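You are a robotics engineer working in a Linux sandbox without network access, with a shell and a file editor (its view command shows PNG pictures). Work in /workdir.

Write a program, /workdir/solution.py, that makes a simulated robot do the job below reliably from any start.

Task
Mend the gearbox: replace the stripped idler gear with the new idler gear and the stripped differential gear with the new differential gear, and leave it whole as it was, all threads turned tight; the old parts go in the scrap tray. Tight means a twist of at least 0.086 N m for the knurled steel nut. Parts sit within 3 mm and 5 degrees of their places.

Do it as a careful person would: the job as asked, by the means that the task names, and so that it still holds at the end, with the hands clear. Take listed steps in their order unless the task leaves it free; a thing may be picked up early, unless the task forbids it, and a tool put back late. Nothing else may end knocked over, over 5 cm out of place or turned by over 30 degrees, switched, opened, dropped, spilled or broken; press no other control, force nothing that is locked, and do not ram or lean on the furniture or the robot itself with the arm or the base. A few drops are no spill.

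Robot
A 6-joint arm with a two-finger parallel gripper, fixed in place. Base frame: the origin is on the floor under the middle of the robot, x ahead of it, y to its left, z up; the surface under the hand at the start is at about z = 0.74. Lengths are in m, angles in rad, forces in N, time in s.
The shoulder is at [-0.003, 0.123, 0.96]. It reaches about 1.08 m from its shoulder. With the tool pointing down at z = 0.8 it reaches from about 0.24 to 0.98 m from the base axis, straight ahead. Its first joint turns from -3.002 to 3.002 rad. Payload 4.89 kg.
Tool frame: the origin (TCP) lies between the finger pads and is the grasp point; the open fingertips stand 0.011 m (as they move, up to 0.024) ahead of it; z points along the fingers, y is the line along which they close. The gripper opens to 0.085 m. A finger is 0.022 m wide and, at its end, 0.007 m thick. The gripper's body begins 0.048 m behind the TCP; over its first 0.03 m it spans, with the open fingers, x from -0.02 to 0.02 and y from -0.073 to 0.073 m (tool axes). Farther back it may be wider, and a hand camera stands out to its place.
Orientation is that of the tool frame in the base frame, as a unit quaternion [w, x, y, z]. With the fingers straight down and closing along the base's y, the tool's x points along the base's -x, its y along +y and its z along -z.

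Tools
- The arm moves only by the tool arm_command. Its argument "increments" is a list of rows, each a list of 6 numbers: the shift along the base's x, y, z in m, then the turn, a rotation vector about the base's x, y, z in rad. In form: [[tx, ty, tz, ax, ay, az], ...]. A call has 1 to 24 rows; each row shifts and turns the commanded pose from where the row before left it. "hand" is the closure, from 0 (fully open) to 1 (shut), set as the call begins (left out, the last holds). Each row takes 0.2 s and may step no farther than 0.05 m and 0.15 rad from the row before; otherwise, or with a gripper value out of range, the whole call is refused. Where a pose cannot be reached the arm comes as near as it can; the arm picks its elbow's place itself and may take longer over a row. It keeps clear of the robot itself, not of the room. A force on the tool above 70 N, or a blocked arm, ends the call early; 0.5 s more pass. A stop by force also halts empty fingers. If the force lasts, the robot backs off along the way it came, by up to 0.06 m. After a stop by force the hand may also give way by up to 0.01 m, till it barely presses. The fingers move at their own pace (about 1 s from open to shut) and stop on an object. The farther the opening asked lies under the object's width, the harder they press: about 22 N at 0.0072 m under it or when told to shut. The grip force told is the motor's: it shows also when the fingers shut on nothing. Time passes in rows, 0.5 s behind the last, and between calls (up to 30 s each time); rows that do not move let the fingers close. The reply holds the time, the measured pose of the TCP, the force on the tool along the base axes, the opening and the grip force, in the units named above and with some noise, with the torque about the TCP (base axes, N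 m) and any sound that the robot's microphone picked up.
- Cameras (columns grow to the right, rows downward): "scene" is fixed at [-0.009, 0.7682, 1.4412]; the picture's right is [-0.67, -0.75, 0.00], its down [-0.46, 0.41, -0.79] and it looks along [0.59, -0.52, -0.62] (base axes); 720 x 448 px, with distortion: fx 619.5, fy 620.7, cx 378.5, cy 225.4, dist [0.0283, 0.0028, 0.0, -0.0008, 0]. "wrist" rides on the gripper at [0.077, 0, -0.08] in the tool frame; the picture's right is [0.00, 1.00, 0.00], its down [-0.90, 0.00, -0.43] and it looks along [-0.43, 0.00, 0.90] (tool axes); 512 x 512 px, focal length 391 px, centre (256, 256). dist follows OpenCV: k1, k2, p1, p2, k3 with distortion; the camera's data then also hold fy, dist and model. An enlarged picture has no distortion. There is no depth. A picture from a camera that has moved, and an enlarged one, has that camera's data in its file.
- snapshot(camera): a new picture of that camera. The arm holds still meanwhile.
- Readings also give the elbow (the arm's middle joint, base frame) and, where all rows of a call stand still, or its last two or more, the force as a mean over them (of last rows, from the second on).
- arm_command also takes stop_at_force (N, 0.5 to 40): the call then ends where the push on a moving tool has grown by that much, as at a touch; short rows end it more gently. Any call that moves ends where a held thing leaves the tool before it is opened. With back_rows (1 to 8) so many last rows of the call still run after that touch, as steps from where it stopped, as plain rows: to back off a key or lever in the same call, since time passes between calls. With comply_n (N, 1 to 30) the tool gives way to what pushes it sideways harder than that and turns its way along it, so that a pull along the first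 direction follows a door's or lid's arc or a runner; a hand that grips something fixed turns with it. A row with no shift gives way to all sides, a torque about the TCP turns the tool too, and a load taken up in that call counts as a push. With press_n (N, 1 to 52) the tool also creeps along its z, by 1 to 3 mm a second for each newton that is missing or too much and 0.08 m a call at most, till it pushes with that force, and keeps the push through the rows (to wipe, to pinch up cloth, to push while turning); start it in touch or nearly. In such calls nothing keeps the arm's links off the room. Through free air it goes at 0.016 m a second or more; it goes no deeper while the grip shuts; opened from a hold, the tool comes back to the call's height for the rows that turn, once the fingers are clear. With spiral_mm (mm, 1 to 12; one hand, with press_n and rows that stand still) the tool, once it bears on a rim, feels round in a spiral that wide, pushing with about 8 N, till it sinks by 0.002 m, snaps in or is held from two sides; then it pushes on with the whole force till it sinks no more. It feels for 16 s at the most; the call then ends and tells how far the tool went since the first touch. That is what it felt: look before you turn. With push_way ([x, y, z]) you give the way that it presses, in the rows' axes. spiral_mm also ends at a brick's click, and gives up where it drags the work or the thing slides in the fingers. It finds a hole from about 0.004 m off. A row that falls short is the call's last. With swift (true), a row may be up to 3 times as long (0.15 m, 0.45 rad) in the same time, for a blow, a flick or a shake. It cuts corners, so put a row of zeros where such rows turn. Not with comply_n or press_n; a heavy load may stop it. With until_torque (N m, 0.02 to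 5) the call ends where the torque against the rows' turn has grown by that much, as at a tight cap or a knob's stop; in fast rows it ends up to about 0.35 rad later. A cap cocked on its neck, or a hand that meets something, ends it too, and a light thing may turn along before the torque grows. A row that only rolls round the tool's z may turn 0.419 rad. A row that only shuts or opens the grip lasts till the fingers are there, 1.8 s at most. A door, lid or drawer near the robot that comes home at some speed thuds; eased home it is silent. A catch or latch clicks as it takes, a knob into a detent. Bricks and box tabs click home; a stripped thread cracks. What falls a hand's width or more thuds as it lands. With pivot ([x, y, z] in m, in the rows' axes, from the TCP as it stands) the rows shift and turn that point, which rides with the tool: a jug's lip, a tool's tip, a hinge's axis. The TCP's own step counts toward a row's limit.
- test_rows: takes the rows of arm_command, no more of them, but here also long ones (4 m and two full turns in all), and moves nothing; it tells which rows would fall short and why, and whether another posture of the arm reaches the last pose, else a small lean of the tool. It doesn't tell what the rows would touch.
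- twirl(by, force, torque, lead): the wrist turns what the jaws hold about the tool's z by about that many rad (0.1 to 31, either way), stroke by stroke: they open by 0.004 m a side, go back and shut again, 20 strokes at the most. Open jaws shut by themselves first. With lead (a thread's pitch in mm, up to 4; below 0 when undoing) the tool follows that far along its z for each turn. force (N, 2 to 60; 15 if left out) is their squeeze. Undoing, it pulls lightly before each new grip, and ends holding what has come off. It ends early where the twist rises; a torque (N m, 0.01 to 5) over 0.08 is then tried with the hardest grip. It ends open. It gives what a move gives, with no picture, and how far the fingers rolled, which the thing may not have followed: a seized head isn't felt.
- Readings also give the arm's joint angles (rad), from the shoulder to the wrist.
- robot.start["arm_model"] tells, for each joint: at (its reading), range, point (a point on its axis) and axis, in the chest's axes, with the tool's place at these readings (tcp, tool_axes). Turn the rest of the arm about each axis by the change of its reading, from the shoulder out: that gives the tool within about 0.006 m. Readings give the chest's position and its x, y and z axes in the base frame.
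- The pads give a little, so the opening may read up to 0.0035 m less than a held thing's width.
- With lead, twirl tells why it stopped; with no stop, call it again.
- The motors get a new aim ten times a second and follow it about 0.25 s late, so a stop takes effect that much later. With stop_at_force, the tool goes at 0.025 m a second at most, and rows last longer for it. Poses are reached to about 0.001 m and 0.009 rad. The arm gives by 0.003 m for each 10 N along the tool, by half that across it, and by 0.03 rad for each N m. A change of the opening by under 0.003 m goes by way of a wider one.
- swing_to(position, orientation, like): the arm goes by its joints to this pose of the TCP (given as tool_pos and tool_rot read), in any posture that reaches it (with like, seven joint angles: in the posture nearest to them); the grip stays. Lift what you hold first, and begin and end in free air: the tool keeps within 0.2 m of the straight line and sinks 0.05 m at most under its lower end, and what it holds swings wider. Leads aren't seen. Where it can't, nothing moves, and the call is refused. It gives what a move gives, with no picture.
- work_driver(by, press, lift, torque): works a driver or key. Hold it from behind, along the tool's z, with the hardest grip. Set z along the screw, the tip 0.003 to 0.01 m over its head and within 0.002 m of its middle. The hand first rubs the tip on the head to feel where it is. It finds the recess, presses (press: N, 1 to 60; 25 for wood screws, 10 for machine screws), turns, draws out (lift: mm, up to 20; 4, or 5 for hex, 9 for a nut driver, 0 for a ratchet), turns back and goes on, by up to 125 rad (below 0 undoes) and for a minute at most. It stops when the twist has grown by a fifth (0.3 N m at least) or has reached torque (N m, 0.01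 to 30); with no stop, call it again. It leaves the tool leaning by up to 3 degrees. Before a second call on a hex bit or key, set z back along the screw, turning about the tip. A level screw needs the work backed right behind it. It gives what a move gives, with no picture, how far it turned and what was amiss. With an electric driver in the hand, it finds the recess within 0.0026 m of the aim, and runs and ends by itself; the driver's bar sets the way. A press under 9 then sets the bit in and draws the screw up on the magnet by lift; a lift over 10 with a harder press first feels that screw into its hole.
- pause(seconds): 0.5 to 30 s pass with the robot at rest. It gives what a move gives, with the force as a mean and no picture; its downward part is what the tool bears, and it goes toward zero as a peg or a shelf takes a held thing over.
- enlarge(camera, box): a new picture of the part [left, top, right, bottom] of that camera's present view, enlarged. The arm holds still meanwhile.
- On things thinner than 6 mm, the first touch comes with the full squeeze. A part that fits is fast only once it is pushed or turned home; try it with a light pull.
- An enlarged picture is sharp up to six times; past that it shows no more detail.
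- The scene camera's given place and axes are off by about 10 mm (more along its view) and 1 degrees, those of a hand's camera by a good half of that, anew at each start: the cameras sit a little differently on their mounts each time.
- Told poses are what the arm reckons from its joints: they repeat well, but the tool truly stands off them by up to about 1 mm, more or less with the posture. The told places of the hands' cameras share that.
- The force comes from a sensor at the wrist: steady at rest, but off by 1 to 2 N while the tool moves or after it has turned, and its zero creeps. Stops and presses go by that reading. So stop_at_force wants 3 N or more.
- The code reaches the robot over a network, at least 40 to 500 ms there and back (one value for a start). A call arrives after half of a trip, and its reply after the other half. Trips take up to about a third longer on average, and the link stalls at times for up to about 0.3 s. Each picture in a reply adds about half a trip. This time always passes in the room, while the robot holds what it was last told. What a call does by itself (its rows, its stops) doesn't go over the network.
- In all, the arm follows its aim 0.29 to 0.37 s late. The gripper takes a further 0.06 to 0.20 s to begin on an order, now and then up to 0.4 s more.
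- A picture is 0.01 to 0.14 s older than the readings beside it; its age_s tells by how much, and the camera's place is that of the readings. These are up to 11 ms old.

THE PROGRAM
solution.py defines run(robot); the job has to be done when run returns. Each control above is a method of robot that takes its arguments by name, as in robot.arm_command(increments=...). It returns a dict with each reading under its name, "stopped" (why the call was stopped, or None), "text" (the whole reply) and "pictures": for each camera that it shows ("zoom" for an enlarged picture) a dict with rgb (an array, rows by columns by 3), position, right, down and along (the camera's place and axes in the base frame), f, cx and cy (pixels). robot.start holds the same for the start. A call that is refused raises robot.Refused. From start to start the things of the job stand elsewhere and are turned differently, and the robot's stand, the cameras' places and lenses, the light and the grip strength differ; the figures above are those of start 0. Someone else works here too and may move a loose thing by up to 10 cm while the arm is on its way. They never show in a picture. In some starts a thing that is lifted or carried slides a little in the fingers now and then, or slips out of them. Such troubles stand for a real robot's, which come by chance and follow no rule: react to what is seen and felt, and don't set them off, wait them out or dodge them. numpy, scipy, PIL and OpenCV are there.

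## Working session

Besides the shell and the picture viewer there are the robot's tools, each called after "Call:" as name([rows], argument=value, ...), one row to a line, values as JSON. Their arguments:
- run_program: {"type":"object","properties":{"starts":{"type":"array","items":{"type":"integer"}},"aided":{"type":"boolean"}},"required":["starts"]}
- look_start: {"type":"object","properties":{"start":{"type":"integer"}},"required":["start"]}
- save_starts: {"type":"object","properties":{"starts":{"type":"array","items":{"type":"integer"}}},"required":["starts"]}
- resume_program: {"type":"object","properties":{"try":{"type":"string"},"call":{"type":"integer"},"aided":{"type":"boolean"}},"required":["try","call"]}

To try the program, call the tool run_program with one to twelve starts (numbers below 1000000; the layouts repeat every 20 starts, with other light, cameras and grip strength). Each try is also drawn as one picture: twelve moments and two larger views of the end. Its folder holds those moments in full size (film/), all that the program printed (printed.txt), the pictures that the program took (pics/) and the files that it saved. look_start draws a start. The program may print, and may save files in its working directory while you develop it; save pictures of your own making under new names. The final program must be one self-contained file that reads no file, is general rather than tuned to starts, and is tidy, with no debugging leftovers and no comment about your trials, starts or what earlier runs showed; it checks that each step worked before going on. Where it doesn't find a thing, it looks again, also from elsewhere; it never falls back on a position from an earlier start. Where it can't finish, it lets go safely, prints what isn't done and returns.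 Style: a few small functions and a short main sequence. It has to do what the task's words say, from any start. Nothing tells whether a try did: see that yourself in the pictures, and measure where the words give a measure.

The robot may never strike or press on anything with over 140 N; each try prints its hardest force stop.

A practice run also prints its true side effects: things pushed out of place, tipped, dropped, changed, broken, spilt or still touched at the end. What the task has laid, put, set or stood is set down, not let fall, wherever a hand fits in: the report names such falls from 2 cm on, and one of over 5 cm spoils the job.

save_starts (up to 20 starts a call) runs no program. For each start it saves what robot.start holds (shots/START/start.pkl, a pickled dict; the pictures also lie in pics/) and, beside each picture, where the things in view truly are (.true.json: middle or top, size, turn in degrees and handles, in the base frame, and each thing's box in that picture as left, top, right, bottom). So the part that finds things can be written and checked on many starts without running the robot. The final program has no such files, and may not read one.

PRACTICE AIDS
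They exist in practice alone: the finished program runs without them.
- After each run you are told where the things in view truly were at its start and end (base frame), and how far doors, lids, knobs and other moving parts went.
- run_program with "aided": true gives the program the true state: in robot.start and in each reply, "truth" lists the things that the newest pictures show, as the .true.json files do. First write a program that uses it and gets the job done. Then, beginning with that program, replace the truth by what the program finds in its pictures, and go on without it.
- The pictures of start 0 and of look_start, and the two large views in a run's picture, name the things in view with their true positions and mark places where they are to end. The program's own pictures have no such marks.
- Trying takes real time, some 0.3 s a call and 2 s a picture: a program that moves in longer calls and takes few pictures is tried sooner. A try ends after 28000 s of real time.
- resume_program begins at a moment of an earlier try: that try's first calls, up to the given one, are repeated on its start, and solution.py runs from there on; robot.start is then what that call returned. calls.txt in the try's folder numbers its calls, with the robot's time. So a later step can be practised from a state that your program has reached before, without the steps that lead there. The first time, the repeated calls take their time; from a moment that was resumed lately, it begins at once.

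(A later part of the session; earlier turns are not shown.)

```bash
cd /workdir && cat src/c_vision.py
```

```text
# ---------------------------------------------------------------- fitting shapes to pictures

class View:
    """A picture and its camera, whose told place is corrected by the mount's error (shift and turn)."""

    def __init__(self, picture, mount=np.zeros(6), grey=0.):
        self.rgb, self.grey = picture["rgb"].astype(np.float32), grey
        self.focal, self.centre = picture["f"], np.array([picture["cx"], picture["cy"]]) - .5
        axes = Rot.from_matrix(np.c_[picture["right"], picture["down"], picture["along"]])
        self.told, self.mount, self.blurred = pose_of(picture["position"], axes.as_rotvec()), mount, {}

    def project(self, points, mount=None):
        mount = self.mount if mount is None else mount
        local = carry(inv(self.told @ pose_of(mount[:3], mount[3:])), points)
        return local[..., :2] / np.maximum(local[..., 2:], MM) * self.focal + self.centre

    def scale(self, point):
        return self.focal / norm(point - self.told[:3, 3])

    def inside(self, pixels):
        return np.all((pixels > 4) & (pixels < np.array(self.rgb.shape[1::-1]) - 5), -1)

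    def sample(self, pixels, blur=.7):
        blur = round(max(blur, .7), 1)
        if blur not in self.blurred:
            self.blurred[blur] = cv2.GaussianBlur(self.rgb, (0, 0), blur)
        flat = np.zeros((pixels.size // 1024 + 1, 512, 2), np.float32)
        flat.ravel()[:pixels.size] = pixels.ravel()
        values = cv2.remap(self.blurred[blur], flat, None, cv2.INTER_LINEAR, borderMode=cv2.BORDER_REPLICATE)
        return values.reshape(-1, 3)[:pixels.size // 2].reshape(pixels.shape[:-1] + (3,))

    def tint(self, points):
        colour = self.sample(self.project(points), 1.5)
        return (colour[..., 0] - colour[..., 2]) / (colour[..., 0] + colour[..., 2] + 10) - self.grey

    def trace(self, shape, pose):
        """The pixels of a shape's samples, outside the picture if they face away, and the outward normals there."""
        pixels = self.project(carry(pose, shape[:, :3]))
        along = self.project(carry(pose, shape[:, :3] + 1e-4 * shape[:, 3:6])) - pixels
        if shape[:, 9:].any():
            pixels[((carry(inv(pose), self.told[None, :3, 3]) - shape[:, :3]) * shape[:, 9:]).sum(-1) < 0] = -99
        return pixels, along[..., ::-1] * (-1, 1) / (norm(along, axis=-1, keepdims=True) + 1e-9)

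    def contrast(self, shape, pixels, normals, width):
        """The change of colour, of the expected kind, across each sample and along it."""
        out, side = normals * width, normals[..., ::-1] * (-width, width)
        inner, outer, left, right = (self.sample(pixels + step, .7 * width) for step in (-out, out, side, -side))
        level, colour = (inner + outer).mean(-1) + 20, shape[:, 6:9]
        across, along = (np.where(colour.any(-1), (change * colour).sum(-1), np.sqrt((change ** 2).mean(-1))) / level
                         for change in (inner - outer, left - right))
        return across, np.abs(along)


def match(views, shape, poses, width):
    """For each pose, how much of the shape's edges the views show there (up to 1), give or take width."""
    scores, batch = [[]], 100000 // len(shape)
    for first in range(0, len(poses), batch):
        some, total = poses[first:first + batch], 0
        for view in views:
            pixels, normals = view.trace(shape, some)
            across, along = view.contrast(shape, pixels, normals, max(1, width * view.scale(poses[:, :3, 3].mean(0))))
            seen = view.inside(pixels)
            value = seen * (across - along) / (np.abs(across) + along + .03)
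            total = total + value.sum(-1) / np.maximum(seen.sum(-1), .7 * len(shape))
        scores.append(total / len(views))
    return np.concatenate(scores)


def search(views, shape, pose, width, x=(0,), y=(0,), z=(0,), rx=(0,), ry=(0,), rz=(0,)):
    """The best match among these changes to a pose, or to several; they are in the pose's own axes."""
    steps = grid(x, y, z, rx, ry, rz)
    changes = pose_of(steps[:, :3], steps[:, 3:] * (1, 1, 0)) @ upright(yaw=steps[:, 5])
    poses = (pose[..., None, :, :] @ changes).reshape(-1, 4, 4)
    return poses[match(views, shape, poses, width).argmax()]


def nearest_edges(view, shape, pose, reach):
    """For each sample the pixel of the nearest fitting edge, its normal, its strength and a tolerance."""
    pixels, normals = view.trace(shape, pose)
    reach = max(1.5, reach * view.scale(pose[:3, 3]))
    offsets = span(1.5 * reach, .15 * reach)
    across, along = view.contrast(shape, pixels + offsets[:, None, None] * normals, normals, max(1, reach / 4))
    value = np.maximum(across - along, 0)[1:-1] * (across[1:-1] >= across[:-2]) * (across[1:-1] > across[2:])
    value = value / (value + .05) * np.exp(-.5 * (offsets[1:-1, None] / reach) ** 2)
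    best, each = value.argmax(0), np.arange(len(shape))
    before, top, after = (across[best + k, each] for k in range(3))
    fraction = np.clip(.5 * (before - after) / np.minimum(before - 2 * top + after, -1e-6), -.5, .5)
    found = pixels + (offsets[best + 1] + fraction * .15 * reach)[:, None] * normals
    return found, normals, value[best, each] * view.inside(pixels), np.full(len(shape), reach / 2.5)


def refine(views, shape, pose, spread, reaches=(1, .6, .4, .4), mount_spread=np.zeros(6)):
    """Fit the pose, within its spread, to the nearest edges; also the views' mount if that has a spread."""
    spread, change, mount = np.r_[spread, mount_spread], np.zeros(12), views[0].mount
    free = np.flatnonzero(spread)

    def misfit(c):
        points = carry(pose @ pose_of(c[:3], c[3:6]), shape[:, :3])
        return ((np.concatenate([view.project(points, mount + c[6:]) for view in views]) - found) * normals).sum(-1)

    for reach in reaches:
        edges = [nearest_edges(view, shape, pose @ pose_of(change[:3], change[3:6]), reach * MM) for view in views]
        found, normals, strength, tolerance = map(np.concatenate, zip(*edges))
        slope = (np.array([misfit(change + 1e-5 * np.eye(12)[i]) for i in free]) - misfit(change)) / 1e-5
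        for _ in range(4):
            error = misfit(change)
            weighted = slope * strength / (1 + (error / tolerance) ** 2) ** 2 / (1 + tolerance ** 2)
            change[free] -= np.linalg.solve(weighted @ slope.T + np.diag(spread[free] ** -2.),
                                            weighted @ error + change[free] / spread[free] ** 2)
        for view in views:
            view.mount = mount + change[6:]
    pose = pose @ pose_of(change[:3], change[3:6])
    return pose, match(views, shape, pose[None], .3 * MM)[0]


def peaks(poses, scores, least, apart, count):
    """The best few poses that lie apart from each other."""
    found, scores = [], scores.copy()
    while len(found) < count and len(scores) and scores.max() > least:
        found.append(poses[scores.argmax()])
        scores[norm(poses[:, :3, 3] - found[-1][:3, 3], axis=1) < apart] = -1
    return found


def floor_in_view(view, z, step):
    """Points of the level plane at this height that the picture shows."""
    origin, axis = view.told[:3, 3], view.told[:3, 2]
    distance = (z - origin[2]) / min(axis[2], -.3)
    points = grid(span(.8 * distance, step), span(.8 * distance, step), [0]) + origin + distance * axis
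    points[:, 2] = z
    return points[view.inside(view.project(points))]


def tinted(view, points, face, tint):
    """Which of the points have that tint round them."""
    value = np.median(view.tint(points[:, None] + face[::2, :3]), -1)
    return (value > tint[0]) & (value < tint[1])


def stood(points, kind):
    """A pose at each point for each stance of that kind of part."""
    return (upright(points)[:, None] @ np.array(kind.stances)).reshape(-1, 4, 4)


def spot_gearbox(view):
    """Likely poses of the whole gearbox: a blue disc and an orange one of the right sizes, side by side."""
    points = floor_in_view(view, TABLE_Z + BOARD_THICK + 32 * MM, 4 * MM)
    poses = stood(points[tinted(view, points, ring(20, 0, ANY), NAVY)], COVER) @ upright((0, 24 * MM, -32 * MM))
    poses = poses[tinted(view, carry(poses, [(0, 38 * MM, 56 * MM)])[:, 0], SPUR.face, ORANGE)]
    shape = np.vstack([shifted(RIM[RIM[:, 1] < .01], 0, 32), shifted(SPUR.outline[:32], 38, 56), STOPS[::2]])
    return peaks(poses, match([view], shape, poses, 3 * MM), .1, .03, 3)


def spot_part(view, kind, tint, points):
    """Poses of such a part with its top at these points, and how well the picture bears each out."""
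    poses = stood(points[tinted(view, points, kind.face, tint)], kind)
    width = 4 if kind is COVER else 1.3 if kind.discs[0][1] < 10 else 2.5
    return poses, match([view], kind.outline, poses, width * MM)


def fit_standing(views, kind, start):
    near = span(12 * MM, 1.2 * MM)
    pose = search(views, kind.core, start, 1.2 * MM, near, near, span(12 * MM, 2 * MM))
    pose, _ = refine(views, kind.core, pose, (.003, .003, .003, .01, .01, .1), (1.5, 1, .6))
    for leans in ((0,), span(.6, .05)):
        start = search(views, kind.shape[::2], pose, .5 * MM, rx=leans, ry=leans, rz=kind.spins)
        start = search(views, kind.shape, start, .5 * MM, rz=span(min(kind.pitch / 2, .55), .01))
        yield refine(views, kind.shape, start, (.002, .002, .002, .1, .1, .1 * bool(kind.pitch)))


def fit_lying(views, kind, start):
    wide, near = span(12 * MM, 2 * MM), span(2 * MM, .5 * MM)
    pose = search(views, kind.core, stood(carry(start, grid(wide, wide, wide[::2])), kind), MM)
    for turn in (0, np.pi):
        start = search(views, kind.shape, pose, .4 * MM, near, near, near[::2], rz=turn + span(.12, .06))
        yield refine(views, kind.shape, start, (.002, .002, .002, 0, .05, .1))


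def fit_part(views, kind, tint, guess):
    """Such a part's pose near the guess, leaning or not, and how well it matches."""
    fits = (fit_lying if kind.axis[0] else fit_standing)(views, kind, upright(guess[:3, 3], yaw_of(guess)))
    pose, score = max(fits, key=lambda fit: fit[1])
    shade = np.median([view.tint(carry(pose, kind.face[:, :3])) for view in views])
    return pose, score * (tint[0] < shade < tint[1])


def spot_tray(view, floor):
    """The tray's pose if the picture shows all of it, else None."""
    step = 2 * MM
    points = floor_in_view(view, floor + 20 * MM, step)
    red, green, blue = view.sample(view.project(points), 1.5).T
    points = points[(red > 1.8 * green + 5) & (green < 1.4 * blue + 5)]
    if len(points) < 1500:
        return None
    points = points[norm(points - np.median(points, 0), axis=1) < .095]
    (x, y), (a, b), degrees = cv2.minAreaRect(points[:, :2].astype(np.float32))
    whole = .1 < min(a, b) < .125 and .12 < max(a, b) < .145
    return upright((x, y, floor), np.radians(degrees) + (a > b) * TURN / 4) if whole else None


def fit_mount(views, case):
    """From views of the whole gearbox: its pose and how well it matches. Sets the views' mount."""
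    points, pixels = WHOLE[::8, :3], []
    for view in views:
        near = span(30 * MM, 2.5 * MM)
        pose = search([view], WHOLE[::3], case, 2.5 * MM, near, near, span(12 * MM, 6 * MM), rz=span(.08, .04))
        pose, _ = refine([view], WHOLE, pose, (.005,) * 3 + (.02,) * 3, (3, 2, 1.5, 1, .6))
        pixels.append(view.project(carry(pose, points)))

    def placed(change):
        return case @ upright((change[6], change[7], 0), change[8])

    def misfit(change):
        seen = [view.project(carry(placed(change), points), change[:6]) for view in views]
        return np.r_[.1 * np.ravel(np.subtract(seen, pixels)), change[:6] / .01]

    change = least_squares(misfit, np.zeros(9), x_scale=MM, loss="soft_l1", f_scale=.2).x
    for view in views:
        view.mount = change[:6]
    return refine(views, WHOLE, placed(change), (.003, .003, 0, 0, 0, .02), (1.5, 1, .6, .4), np.full(6, .005))


def fit_held(view, kind, hand, load):
    """A held part's pose, about as it was gripped, and how well it matches."""
    starts = hand @ upright(grid([0], span(1.2 * MM, .4 * MM), [0])) @ load
    pose = search([view], kind.shape, starts, .5 * MM, rz=kind.spins)
    return refine([view], kind.shape, pose, (.0002, .0002, .0004, *[.02 if kind.pitch else .005] * 3))
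```

```bash
cd /workdir && cat src/d_arm.py src/e_bench.py
```

```text
# ---------------------------------------------------------------- the arm

OPEN, SHUT = .085, 0.
LEAD = .7 * MM  # a nut's rise for each turn
STILL = [0.] * 6
GAPS = np.array([0, 8.8, 17.2, 25.2, 34.4, 42.4, 51.2, 68.5, 85.3]) * MM
CLOSURES = [1, .9, .8, .7, .6, .5, .4, .2, 0]
TIPS = np.array([24.4, 24.5, 24.6, 24.3, 23.6, 22.7, 21.2, 17.3, 11.3]) * MM


def fingertips(gap):
    """How far the fingertips reach below the hand's origin."""
    return np.interp(gap, GAPS, TIPS)


def rows_along(path):
    turns = Rot.from_matrix(path[1:, :3, :3] @ path[:-1, :3, :3].transpose(0, 2, 1)).as_rotvec()
    return np.c_[np.diff(path[:, :3, 3], axis=0), turns]


class Arm:
    def __init__(self, robot):
        self.robot, self.reading = robot, robot.start
        self.aim = self.pose

    @property
    def pose(self):
        turn = Rot.from_quat(np.roll(self.reading["tool_rot"], -1)) * Rot.from_rotvec((0, np.pi, 0))
        return pose_of(self.reading["tool_pos"], turn.as_rotvec())

    @property
    def gap(self):
        return self.reading["finger_gap"]

    def middle_yaw(self, pose):
        """The hand's yaw at that place with the wrist in the middle of its range."""
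        return self.reading["joint angles"][0] + wrap(bearing(pose) - bearing(self.pose))

    def unwound(self, pose):
        return self.middle_yaw(pose) + wrap(yaw_of(pose) - self.middle_yaw(pose))

    def between(self, start, target, count):
        """Evenly spaced poses from the start to the target, both included."""
        ends = [np.r_[pose[:3, 3], self.unwound(pose),
                      Rot.from_matrix((upright(yaw=-yaw_of(pose)) @ pose)[:3, :3]).as_rotvec()]
                for pose in (start, target)]
        way = np.linspace(*ends, count + 1)
        return upright(way[:, :3], way[:, 3]) @ pose_of(turn=way[:, 4:])

    def reaches(self, *targets):
        """Whether the arm can go straight to each target in turn."""
        rows = np.vstack([rows_along(self.between(*leg, 6)) for leg in zip((self.aim,) + targets, targets)])
        return "fall short" not in self.robot.test_rows(increments=rows.tolist())["text"]

    def command(self, rows, gap=None, **options):
        """Run the rows; False if the call was stopped."""
        if gap is not None:
            options["hand"] = float(np.interp(gap, GAPS, CLOSURES))
        self.reading = self.robot.arm_command(increments=np.array(rows, float).tolist(), **options)
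        short = "out of reach" in self.reading["text"]
        if short or self.reading["stopped"]:
            self.aim = self.pose
        if short:
            raise Trouble("the arm does not reach that far")
        return not self.reading["stopped"]

    def move(self, target, gap=None, step=.04, **options):
        """Go straight to the target; False if something stopped the hand on the way."""
        shift, turn = 20 * norm(rows_along(self.between(self.aim, target, 20)).reshape(-1, 2, 3), axis=2).max(0)
        rows = np.vstack([rows_along(self.between(self.aim, target, 1 + int(max(shift / step, turn / .14)))), STILL])
        if not all(self.command(some, gap, **options) for some in np.array_split(rows, 1 + (len(rows) - 1) // 24)):
            return False
        self.aim = target
        return True

    def go(self, target, gap=None, **options):
        if not self.move(target, gap, **options):
            raise Trouble(f"the hand was stopped: {self.reading['stopped']}")

    def line_up(self, target):
        """Come down to the target in two guarded legs, each of which makes good the error of the last."""
        for height in (5 * MM, 0):
            self.aim = self.pose
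            self.go(raised(target, height), step=5 * MM, stop_at_force=6)

    def feel(self, z, force=4):
        """Move slowly up or down to that height; True if the hand met something first."""
        return not self.move(at_height(self.aim, z), step=2 * MM, stop_at_force=force)

    def set_gap(self, gap):
        self.command([STILL], gap)

    def roll(self, yaw, gap, rise=0., step=.41, **options):
        """Set the fingers, then turn the wrist alone; False if the call was stopped."""
        turn = yaw - self.unwound(self.aim)
        count = 1 + int(abs(turn) / step)
        self.aim = raised(self.aim, rise) @ upright(yaw=turn)
        return self.command([STILL, [0, 0, rise, 0, 0, 0]] + [[0, 0, 0, 0, 0, turn / count]] * count, gap, **options)

    def twirl(self, yaw, torque):
        """From that yaw, give the nut between the fingers one tightening stroke; True if its twist rose so high."""
        self.roll(yaw, NUT.width + 7 * MM)
        self.reading = self.robot.twirl(by=.9, force=60, torque=torque, lead=LEAD / MM)
        self.aim = self.pose
        return "torque asked" in (self.reading["stopped"] or "")

    def swing(self, target):
        """Go round the robot to the target, high above the things on the table."""
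        level = max(self.aim[2, 3], TABLE_Z + .34)
        self.go(at_height(self.aim, level), OPEN)
        turn = bearing(target) - bearing(self.aim)
        ahead = upright(yaw=-turn) @ at_height(target, level)
        count = 1 + int(abs(turn) / .4)
        for share, pose in zip(np.linspace(0, 1, count + 1)[1:], self.between(self.aim, ahead, count)[1:]):
            self.go(upright(yaw=share * turn) @ pose)


# ---------------------------------------------------------------- knowing where things are

GOOD_FIT, FAIR_FIT = .4, .28
SURVEY = [(x, y, 0) for x in (-.06, -.22) for y in (-.14, .05, -.33, .22)]  # in the case's frame


class Bench:
    """Looks for the things on the bench and keeps track of them."""

    def __init__(self, robot, parts):
        self.robot, self.arm, self.parts = robot, Arm(robot), parts
        self.lens = View(robot.start["pictures"]["wrist"])
        self.camera = inv(self.arm.pose) @ self.lens.told
        self.mount, self.grey = np.zeros(6), 0.
        self.case = self.tray = None
        self.held = self.load = None  # the part in the hand and its pose in the hand's frame

    @property
    def floor(self):
        return self.case[2, 3]

    def look(self, points=None):
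        """A picture from the hand's camera, enlarged on the points if they are given."""
        if points is None:
            return View(self.robot.snapshot(camera="wrist")["pictures"]["wrist"], self.mount, self.grey)
        self.lens.told, size = self.arm.pose @ self.camera, len(self.lens.rgb)
        pixels = self.lens.project(points, self.mount)
        half = int(min(np.ptp(pixels, axis=0).max() / 2 + 36, size / 2))
        middle = np.clip((pixels.min(0) + pixels.max(0)) / 2, half, size - half).astype(int)
        box = np.r_[middle - half, middle + half].tolist()
        return View(self.robot.enlarge(camera="wrist", box=box)["pictures"]["zoom"], self.mount, self.grey)

    def travel(self, target, gap=None):
        """Go to the target, or to as low above it as is safe, passing over all that stands in between."""
        points = np.vstack([HAND, grid(span(11 * MM, 11 * MM), span(.05, .025), [-TIPS.max()])])
        if self.held:
            points = np.vstack([points, carry(self.load, footprint(self.held.kind) - (0, 0, self.held.kind.height))])
        path = self.arm.between(self.arm.aim, target, 20)
        points = carry(inv(self.case) @ path, points)
        tall = np.all(np.abs(points[..., :2]) < (.046, .09), -1)
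        tall |= any(part.fallen or part.kind is not part.proper for part in self.parts if part is not self.held)
        lifts = np.maximum((np.where(tall, BOX_TOP + 8 * MM, 36 * MM) - points[..., 2]).max(-1), 0)
        stops = [0]
        while stops[-1] < 20:
            ahead = np.arange(1, 21 - stops[-1])
            stops.append(stops[-1] + ahead[((lifts[stops[-1] + ahead] - lifts[stops[-1]] - MM) / ahead).argmax()])
        for index in stops[int(lifts[0] < MM):]:
            self.arm.go(raised(path[index], lifts[index]), gap if index else None, step=.03 if self.held else .045)

    def hover(self, spot, height):
        """Bring the open hand so high over a spot, leaning toward the case if need be; False if it is out of reach."""
        toward = np.cross((0, 0, 1), self.case[:3, 3] - spot[:3, 3])
        for lean in (0, .2, .4, .6):
            hand = pose_of(spot[:3, 3], lean * toward / (norm(toward) + MM)) @ upright((0, 0, height), yaw_of(spot))
            if self.arm.reaches(hand):
                self.travel(hand, OPEN)
                return True
        return False

    def ground(self, points, margin=0., but=None):
        """The height of what stands under each point, or within the margin of it."""
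        heights = np.full(points.shape[:-1], self.floor - BOARD_THICK)
        for frame, blocks in ((self.case, CASE_BLOCKS), (self.tray, TRAY_BLOCKS * (self.tray is not None))):
            for x, y, half_x, half_y, top in np.multiply(blocks, MM):
                within = np.abs(carry(inv(frame), points)[..., :2] - (x, y)) < np.add((half_x, half_y), margin)
                heights[within.all(-1) & (heights < self.floor + top)] = self.floor + top
        for part in self.others(but):
            for y, radius in np.multiply(part.kind.discs, MM):
                centre = carry(part.pose, (0, y, 0))
                within = norm(points[..., :2] - centre[:2], axis=-1) < radius + margin
                heights[within & (heights < centre[2])] = centre[2]
        return heights

    def headroom(self, points, margin, but):
        """For each set of points, how high it is above all that stands under it."""
        return (points[..., 2] - self.ground(points, margin, but)).min(-1)

    def set_case(self, pose):
        self.case = pose
        for part in self.parts:
            if part.mounted:
                part.pose = pose @ part.seat

    def find_gearbox(self):
        """Find the whole gearbox, and learn from it how the hand's camera sits."""
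        start = self.arm.aim
        for turn in (0, .7, -.7):
            if turn:
                self.arm.swing(upright(yaw=turn) @ start)
            scene = View(self.robot.snapshot(camera="scene")["pictures"]["scene"])
            for guess in spot_gearbox(scene):
                self.arm.swing(guess @ upright((-.08, 0, 0)))
                if any(self.calibrate(pose) for pose in spot_gearbox(self.look())):
                    return
        raise Trouble("the gearbox was not found")

    def calibrate(self, guess):
        self.case, self.mount, views = guess, np.zeros(6), []
        for x, y, height, yaw in ((-.08, -.14, .25, 0), (-.06, .05, .25, 0), (0, 0, .15, -ACROSS), (0, 0, .15, 0),
                                  (0, 0, .15, ACROSS)):
            self.hover(guess @ upright((x, y, 0), yaw), height)
            views.append(self.look())
        pose, score = fit_mount(views, guess)
        if score < GOOD_FIT:
            return False
        self.arm.go(pose @ upright((0, 38 * MM, BOX_TOP + fingertips(SHUT) + .025), ACROSS), SHUT)
        if not self.arm.feel(self.arm.aim[2, 3] - .05):
            raise Trouble("the top of the gearbox was not felt")
        rise = self.arm.pose[2, 3] - fingertips(SHUT) - BOX_TOP - pose[2, 3]
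        self.mount = views[0].mount + np.r_[rise * views[0].told[2, :3], 0, 0, 0]
        self.set_case(raised(pose, rise))
        self.grey = np.median(views[0].tint(carry(pose, grid(span(.06, .01), span(.08, .01) - .19, [0]))))
        self.arm.go(raised(self.arm.aim, .04))
        return True

    def find_case(self):
        for place, yaw, reach, step in (((0, 0, .135), 0, 8 * MM, MM), ((0, 0, .135), ACROSS, 8 * MM, MM),
                                        ((-.06, 0, .25), 0, .12, 4 * MM)):
            self.travel(self.case @ upright(place, yaw), OPEN)
            views, near = [self.look()], span(reach, step)
            pose = search(views, np.vstack([CASE, STOPS])[::2], self.case, step, near, near,
                          rz=span(4 * reach, 10 * step))
            pose, score = refine(views, CASE, pose, (.003, .003, 0, 0, 0, .03), (step / MM, 1, .6, .4))
            if score > FAIR_FIT:
                return self.set_case(pose)
        raise Trouble("the case was not found")

    def survey(self, near, closely=False):
        """Pictures of the bench from above, beginning near that place."""
        if closely and self.hover(upright((*near[:2, 3], self.floor), yaw_of(self.case)), .16):
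            yield self.look()
        spots = self.case @ upright(SURVEY)
        for spot in spots[np.argsort(norm(spots[:, :2, 3] - near[:2, 3], axis=1))]:
            if self.hover(spot, .25):
                yield self.look()

    def find_tray(self):
        for view in self.survey(self.case @ upright((0, .2, 0)) if self.tray is None else self.tray):
            pose = spot_tray(view, self.floor)
            if pose is not None:
                self.tray = pose @ upright(yaw=np.pi * (np.cos(yaw_of(pose) - yaw_of(self.case)) < 0))
                return
        raise Trouble("the scrap tray was not found")

    def inspect(self, part, guess):
        """Look at a part closely from two sides; its pose is noted if it is really there."""
        views = []
        for side in sorted((-.7, .7), key=lambda side: abs(wrap(yaw_of(self.case) + side - yaw_of(self.arm.aim)))):
            if not self.hover(upright(guess[:3, 3], yaw_of(self.case) + side), .125 if part.kind is COVER else .08):
                return False
            views.append(self.look(carry(guess, footprint(part.kind, 8 * MM * part.fallen))))
        fits = {kind: fit_part(views, kind, part.tint, raised(guess, kind.height - part.kind.height))
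                for kind in part.kinds}
        kind, (pose, score) = max(fits.items(), key=lambda fit: fit[1][1])
        twins = [other.pose[:3, 3] for other in self.others(part) if other.proper is part.proper]
        if score < GOOD_FIT or any(norm(twin - pose[:3, 3]) < 8 * MM for twin in twins):
            return False
        if lean_of(pose) < (.17 if part.proper is NUT else .06):
            pose = upright(pose[:3, 3], yaw_of(pose))
        part.kind, part.pose, part.fallen = kind, pose, False
        return True

    def others(self, part):
        return [other for other in self.parts if other is not part and other.pose is not None]

    def guesses(self, view, part, taken):
        """Where a picture seems to show the part, apart from the places that are taken; the likeliest first."""
        found = []
        for kind in part.kinds:
            for level in self.floor + np.arange(4 if part.fallen else 1) * .02:
                points = floor_in_view(view, level + kind.height, 4 * MM if kind is COVER else 2 * MM)
                ground = self.ground(points, 12 * MM, part)
                points = points[(ground > level - 15 * MM) & (ground < self.floor + .1)]
                apart = norm(view.project(points)[:, None] - view.project(taken), axis=2).min(1)
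                poses, scores = spot_part(view, kind, part.tint, points[apart > 12 * MM * view.scale(taken[0])])
                found.append((raised(poses, part.kind.height - kind.height), scores))
        return peaks(*map(np.concatenate, zip(*found)), .25, .018, 6)

    def find(self, part):
        """Find a part where it was last seen, or else anywhere on the bench."""
        if part.pose is not None and self.inspect(part, part.pose):
            return
        taken = np.array([other.pose[:3, 3] for other in self.others(part)])
        for view in self.survey(self.case @ upright((0, -.14, 0)) if part.pose is None else part.pose, part.fallen):
            if any(self.inspect(part, guess) for guess in self.guesses(view, part, taken)):
                return
        part.fallen = True
        raise Trouble(f"the {part.name} was not found")
```

```bash
cd /workdir && cat src/f_work.py src/g_job.py
```

```text
# ---------------------------------------------------------------- handling the parts

THREAD = 4.3 * MM  # a nut's rise from tight to free
PLAY = 12 * MM  # how much wider than a part the fingers open
TIPPING = 1.2  # how far the hand leans to tip a part over
TIGHT, FIRM = .125, .18  # N m: the twist that must be felt on a nut, and what it then gets if the grip allows


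class Mechanic(Bench):
    """Takes parts off, lays them down and fits them."""

    def best_grip(self, part):
        """The hand's pose on a part: upright and across the case, as far as room and reach allow."""
        kind = part.kind
        turns, slants = grid(kind.turns, np.unique([kind.slant, *span(.5, .25)])).T
        hands = part.pose @ grip_poses(kind, turns, slants)
        points = carry(hands, np.vstack([finger_points(kind), HAND[HAND[:, 2] < .11]]))
        room = sum(np.minimum(self.headroom(points, margin, part), MM) for margin in (0, 3 * MM))
        wrist = np.abs(self.arm.unwound(hands) - self.arm.middle_yaw(hands))
        cost = (np.abs(wrap(yaw_of(hands) - yaw_of(self.case) - ACROSS)) + 5 * np.abs(hands[:, 2, 1]) - room / MM
                + 20 * np.maximum(wrist - 2.3, 0) + 12 * np.abs(slants - kind.slant) + 4 * kind.axis[0] * np.cos(turns))
        for hand in hands[cost.argsort()]:
            if self.arm.reaches(raised(hand, .08), hand):
                return hand
        raise Trouble(f"the {part.name} is out of reach")

    def reach_for(self, part):
        """Bring the open fingers down round a part."""
        hand = self.best_grip(part)
        above = hand @ upright((0, 0, part.kind.depth + 3 * MM))
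        self.travel(raised(above, .02), part.kind.width + PLAY)
        self.arm.line_up(above)
        self.arm.aim = self.arm.pose
        self.arm.go(hand, step=2.5 * MM, stop_at_force=4)

    def check_grip(self):
        part = self.held
        if abs(self.arm.gap - part.kind.width + MM) > 3.5 * MM:
            raise Trouble(f"the {part.name} is not in the hand")

    def see_grip(self):
        """Look just where the part lies in the fingers, and that it has not slid."""
        self.check_grip()
        part, hand = self.held, self.arm.pose
        pose, score = fit_held(self.look(carry(hand @ self.load, footprint(part.kind))), part.kind, hand, self.load)
        if score < FAIR_FIT:
            raise Trouble(f"the {part.name} does not lie right in the hand")
        self.load = inv(hand) @ pose

    def pick_up(self, part):
        """Grip a part, unscrew it if it is a nut on its thread, and lift it clear."""
        self.reach_for(part)
        on_pin = self.is_on_pin(part)
        clear = self.entry(part) - (part.pose[2, 3] - self.floor - part.seat[2, 3]) if on_pin else 8 * MM
        if part.kind is NUT and part.mounted:
            clear -= self.turn_nut(part, 6.8 * TURN, SHUT)
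        part.mounted = False
        for _ in range(8):
            self.arm.set_gap(SHUT)
            start = self.arm.aim
            self.held, self.load = part, inv(self.arm.pose) @ part.pose
            self.load[1, 3] = 0  # the fingers centre it
            self.check_grip()
            if not self.arm.feel(start[2, 3] + clear, 6):
                return self.check_grip()
            self.check_grip()
            self.held = None
            self.arm.go(start, part.kind.width + PLAY, step=2 * MM)
            if part.kind is not NUT or not on_pin:
                break
            self.turn_nut(part, TURN, SHUT)
        raise Trouble(f"the {part.name} does not come free")

    def let_go(self):
        part, self.held = self.held, None
        part.pose = self.arm.pose @ self.load
        self.arm.set_gap(part.kind.width + PLAY)

    def lose_track(self, part):
        """Note that a part has left the hand, and may have fallen any way."""
        middle = carry(self.arm.pose @ self.load, [(0, 0, -part.kind.height / 2)])
        place = (*middle[0, :2], self.ground(middle, but=part)[0] + part.kind.height)
        part.pose, part.fallen, self.held = upright(place, yaw_of(self.arm.pose @ self.load)), True, None

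    def free_place(self, frame, floor, wish):
        """The hand's pose that lays the held part on a floor of that frame, near the wish, with room round it."""
        part, level = self.held, frame[2, 3] + floor
        places = grid(span(.08, .01), span(.28, .01), [floor + part.kind.height])
        yaw = yaw_of(self.case) - yaw_of(frame) + ACROSS + yaw_of(self.load)
        poses = frame @ upright(places[np.argsort(norm(places[:, :2] - wish, axis=1))], yaw)
        for spare in (12 * MM, 4 * MM):
            around = np.vstack([footprint(part.kind, spare), carry(inv(self.load), finger_points(part.kind, spare))])
            for pose in poses:
                if (self.ground(carry(pose, around), but=part).max() < level + MM
                        and self.ground(carry(pose, footprint(part.kind)), but=part).min() > level - MM
                        and self.arm.reaches(raised(pose @ inv(self.load), .1))):
                    return pose @ inv(self.load)
        raise Trouble(f"there is no room for the {part.name}")

    def lay_down(self, hand):
        self.travel(hand)
        self.arm.move(raised(hand, 10 * MM), step=5 * MM, stop_at_force=6)
        self.check_grip()
        if not self.arm.feel(hand[2, 3] - 12 * MM, 3.5):
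            raise Trouble(f"the {self.held.name} met no floor")
        self.check_grip()
        self.let_go()

    def lay_aside(self):
        wish = (-.05, .2) if self.held.kind is COVER else (0, -.14)
        self.lay_down(self.free_place(self.case, 0, wish))

    def tipping_place(self):
        """A pose low over the board, leaning sideways so that the arm stays high, with room for the whole hand."""
        part = self.held
        places = grid(span(.06, .02), span(.26, .02), [0])
        for place in carry(self.case, places[np.argsort(norm(places[:, :2] - (-.05, -.12), axis=1))]):
            for side in (-ACROSS, ACROSS):
                hand = upright(place, bearing(upright(place)) + side) @ pose_of(turn=(0, TIPPING, 0))
                hand = raised(hand, self.floor - carry(hand, finger_points(part.kind))[:, 2].min())
                middle = carry(hand @ self.load, (0, 0, -part.kind.height / 2))
                around = self.ground(middle + footprint(part.kind, 20 * MM), but=part)
                if (np.abs(around - self.floor).max() < MM and self.headroom(carry(hand, HAND), 15 * MM, part) > 3 * MM
                        and self.arm.reaches(upright(place + (0, 0, .11), yaw_of(hand)), raised(hand, .09), hand)):
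                    return hand
        raise Trouble(f"there is no room to turn the {part.name} over")

    def tip_over(self):
        """Lay the held part down with the hand leaning far over, which brings it a face nearer to upright."""
        part, hand = self.held, self.tipping_place()
        above = upright(hand[:3, 3] + (0, 0, .09), yaw_of(hand))
        self.travel(above)
        self.arm.go(raised(hand, .09))
        self.lay_down(hand)
        self.lose_track(part)
        self.arm.go(raised(hand, .09))
        self.arm.go(above)

    def hand_for(self, pose):
        """The hand's pose that brings the held part to that pose, or to one that looks the same."""
        miss = wrap(yaw_of(self.case) + ACROSS - yaw_of(pose @ inv(self.load)))
        pitch = self.held.kind.pitch
        return pose @ upright(yaw=miss - wrap(miss, pitch) if pitch else miss) @ inv(self.load)

    def entry(self, part):
        """How high over its seat a part is clear of its pin."""
        return part.pin_top - part.seat[2, 3] + part.kind.height + 3 * MM

    def offset(self, part):
        """A part's pose as seen from its seat."""
        return inv(self.case @ part.seat) @ part.pose

    def is_on_pin(self, part):
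        x, y, z = self.offset(part)[:3, 3]
        return not part.kind.axis[0] and np.hypot(x, y) < 2.5 * MM and -2 * MM < z < self.entry(part) - 6 * MM

    def is_seated(self, part):
        offset = self.offset(part)
        spin = wrap(yaw_of(offset), part.kind.pitch) if part.kind.pitch else 0
        return (part.kind is part.proper and self.is_on_pin(part) and offset[2, 3] < 1.5 * MM
                and lean_of(offset) < .07 and abs(spin) < .07)

    def insert(self):
        """Slide the held part over its pin, feeling for the hole where it catches."""
        part, seat = self.held, self.case @ self.held.seat
        self.travel(self.hand_for(seat))
        self.arm.line_up(raised(self.hand_for(seat), self.entry(part)))
        self.see_grip()
        hand = self.hand_for(seat)
        self.arm.aim = self.arm.pose
        self.arm.go(raised(hand, self.entry(part) - MM), step=2 * MM)
        rest = hand[2, 3] + (THREAD if part.kind is NUT else 0)
        for _ in range(8):
            before = self.arm.pose[2, 3]
            self.arm.feel(rest - 4 * MM)
            self.check_grip()
            if self.arm.pose[2, 3] < rest + 2 * MM:
                return self.let_go()
            if self.arm.pose[2, 3] > before - MM:
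                self.arm.command([STILL] * 5, press_n=6, spiral_mm=3)
                self.arm.aim = self.arm.pose
        raise Trouble(f"the {part.name} does not go on")

    def swing_room(self, nut):
        """The yaws between which the hand may turn a nut: less where it stands beside the shaft."""
        beside = 0 < abs(nut.seat[1, 3] - 38 * MM) < .05
        if beside:
            return self.arm.unwound(self.case @ upright(yaw=ACROSS)) + np.array([-.8, .8])
        return self.arm.middle_yaw(nut.pose) + np.array([-2.7, 2.7])

    def turn_nut(self, nut, angle, gap):
        """Turn a nut stroke by stroke (above 0 undoes), following it along its thread; gives how far it rose."""
        low, high = self.swing_room(nut)
        count, before = 1 + int(abs(angle) / (high - low)), nut.pose[2, 3]
        begin = (low + high - angle / count) / 2
        seat, rise = self.floor + nut.seat[2, 3], 0.
        for _ in range(count):
            free = self.arm.roll(begin, NUT.width + 7 * MM, rise) and self.arm.roll(begin + angle / count, gap)
            if not free or abs(self.arm.gap - NUT.width + MM) > 2.5 * MM:
                raise Trouble(f"the {nut.name} could not be turned")
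            rise = np.clip(nut.pose[2, 3] + angle / count * LEAD / TURN, seat, seat + THREAD) - nut.pose[2, 3]
            nut.pose = raised(nut.pose, rise)
        nut.pose = raised(nut.pose, -rise)
        return nut.pose[2, 3] - before

    def tighten(self, nut):
        """Run a nut down its stud with a light grip, then turn it with a hard one till the twist is there."""
        height = np.clip(self.offset(nut)[2, 3], 0, THREAD)
        nut.pose = raised(self.case @ nut.seat, height)
        self.reach_for(nut)
        self.turn_nut(nut, -(height / LEAD + .3) * TURN, NUT.width - 4 * MM)
        begin = self.arm.unwound(self.case @ upright(yaw=ACROSS + .4))
        if not any(self.arm.twirl(begin, TIGHT) for _ in range(12)):
            nut.fallen = True
            self.pick_up(nut)
            raise Trouble(f"the {nut.name} does not get tight")
        self.arm.twirl(begin, FIRM)
        nut.mounted = True

    def recover(self):
        """After a step went wrong: lift the hand, and lay down what it still holds."""
        if self.held and self.arm.gap < self.held.kind.width - 4.5 * MM:
            self.lose_track(self.held)
        if not self.held and self.arm.gap < OPEN - PLAY:
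            self.arm.set_gap(self.arm.gap + PLAY / 2)
        self.arm.aim = self.arm.pose
        self.arm.move(at_height(self.arm.aim, max(self.arm.aim[2, 3], self.floor + .11)), step=5 * MM, stop_at_force=10)
        if self.held:
            self.lay_aside()


# ---------------------------------------------------------------- the steps: each says True once it sees its result

def locate(mechanic, part):
    mechanic.find(part)
    return True


def set_aside(mechanic, part):
    if part.mounted:
        mechanic.find_case()
    else:
        mechanic.find(part)
        x, y, z = carry(inv(mechanic.case), part.pose[:3, 3])
        if lean_of(part.pose) < .1 and z < part.kind.height + 2 * MM and (abs(x) > .06 or abs(y) > .1):
            return True
    mechanic.pick_up(part)
    mechanic.lay_aside()


def scrap(mechanic, part):
    if part.mounted:
        mechanic.find_case()
        if mechanic.inspect(part, part.pose):  # the new gear is to mesh as this one does
            part.seat[:] = part.seat @ upright(yaw=wrap(yaw_of(mechanic.offset(part)), part.kind.pitch))
        mechanic.find_tray()
        part.pose = mechanic.case @ part.seat
    else:
        mechanic.find_tray()
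        mechanic.find(part)
        x, y, z = carry(inv(mechanic.tray), part.pose[:3, 3])
        if abs(x) < .045 and abs(y) < .055 and z < TRAY_FLOOR + part.kind.height + 3 * MM:
            return True
    mechanic.pick_up(part)
    mechanic.lay_down(mechanic.free_place(mechanic.tray, TRAY_FLOOR, (0, .03 if part.kind is IDLER else -.02)))


def fit(mechanic, part):
    mechanic.find_case()
    mechanic.find(part)
    if mechanic.is_seated(part) and (part.mounted or part.kind is not NUT):
        part.mounted = True
        return True
    if part.kind is NUT and mechanic.is_on_pin(part) and not part.mounted:
        mechanic.tighten(part)
        return False
    mechanic.pick_up(part)
    if part.kind is part.proper and lean_of(mechanic.load) < .1:
        mechanic.insert()
    elif part.kind is not part.proper and mechanic.load[0, :3] @ part.kind.axis < .1:
        mechanic.tip_over()
    else:
        mechanic.lay_aside()


def persist(mechanic, step, part):
    """Repeat a step till it is seen to be done."""
    trouble = None
    for _ in range(14):
        try:
            if trouble:
                mechanic.recover()
            trouble = None
            if step(mechanic, part):
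                return
        except (Trouble, mechanic.robot.Refused) as error:
            trouble = error
    raise trouble or Trouble(f"the {part.name} does not stay where it is put")


def withdraw(mechanic):
    """Leave the hand empty and clear of the work."""
    try:
        if mechanic.case is not None:
            mechanic.recover()
            mechanic.travel(mechanic.case @ upright((-.08, 0, .25)), OPEN)
    except (Trouble, mechanic.robot.Refused) as trouble:
        print(f"The hand could not withdraw: {trouble}.")


def run(robot):
    top_nut = make_part("spur gear's nut", NUT, STEEL, 38, 68, 67)
    spur = make_part("spur gear", SPUR, ORANGE, 38, 56, 67)
    nuts = [make_part("cover's nut", NUT, STEEL, y, 44, 43) for y in (-66, 66)]
    cover = make_part("cover", COVER, NAVY, 0, 32, 67)
    old = [make_part("stripped idler gear", IDLER, BROWN, 15, 28, 27),
           make_part("stripped differential gear", DIFF, BROWN, -24, 42, 27)]
    new = [Part(gear.name.replace("stripped", "new"), gear.kind, WHITE, gear.seat, gear.pin_top) for gear in old]
    outer = [top_nut, spur, *nuts, cover]
    mechanic = Mechanic(robot, outer + old + new)
    steps = ([(locate, gear) for gear in new] + [(set_aside, part) for part in outer]
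             + [(scrap, gear) for gear in old] + [(fit, part) for part in new + outer[::-1]])
    try:
        mechanic.find_gearbox()
        mechanic.find_tray()
        while steps:
            persist(mechanic, *steps[0])
            steps.pop(0)
        print("The gearbox is mended.")
    except (Trouble, robot.Refused) as trouble:
        left = "; ".join(f"{step.__name__.replace('_', ' ')} the {part.name}" for step, part in steps)
        print(f"Stopped, because {trouble}. Not done: {left}.")
    withdraw(mechanic)
```

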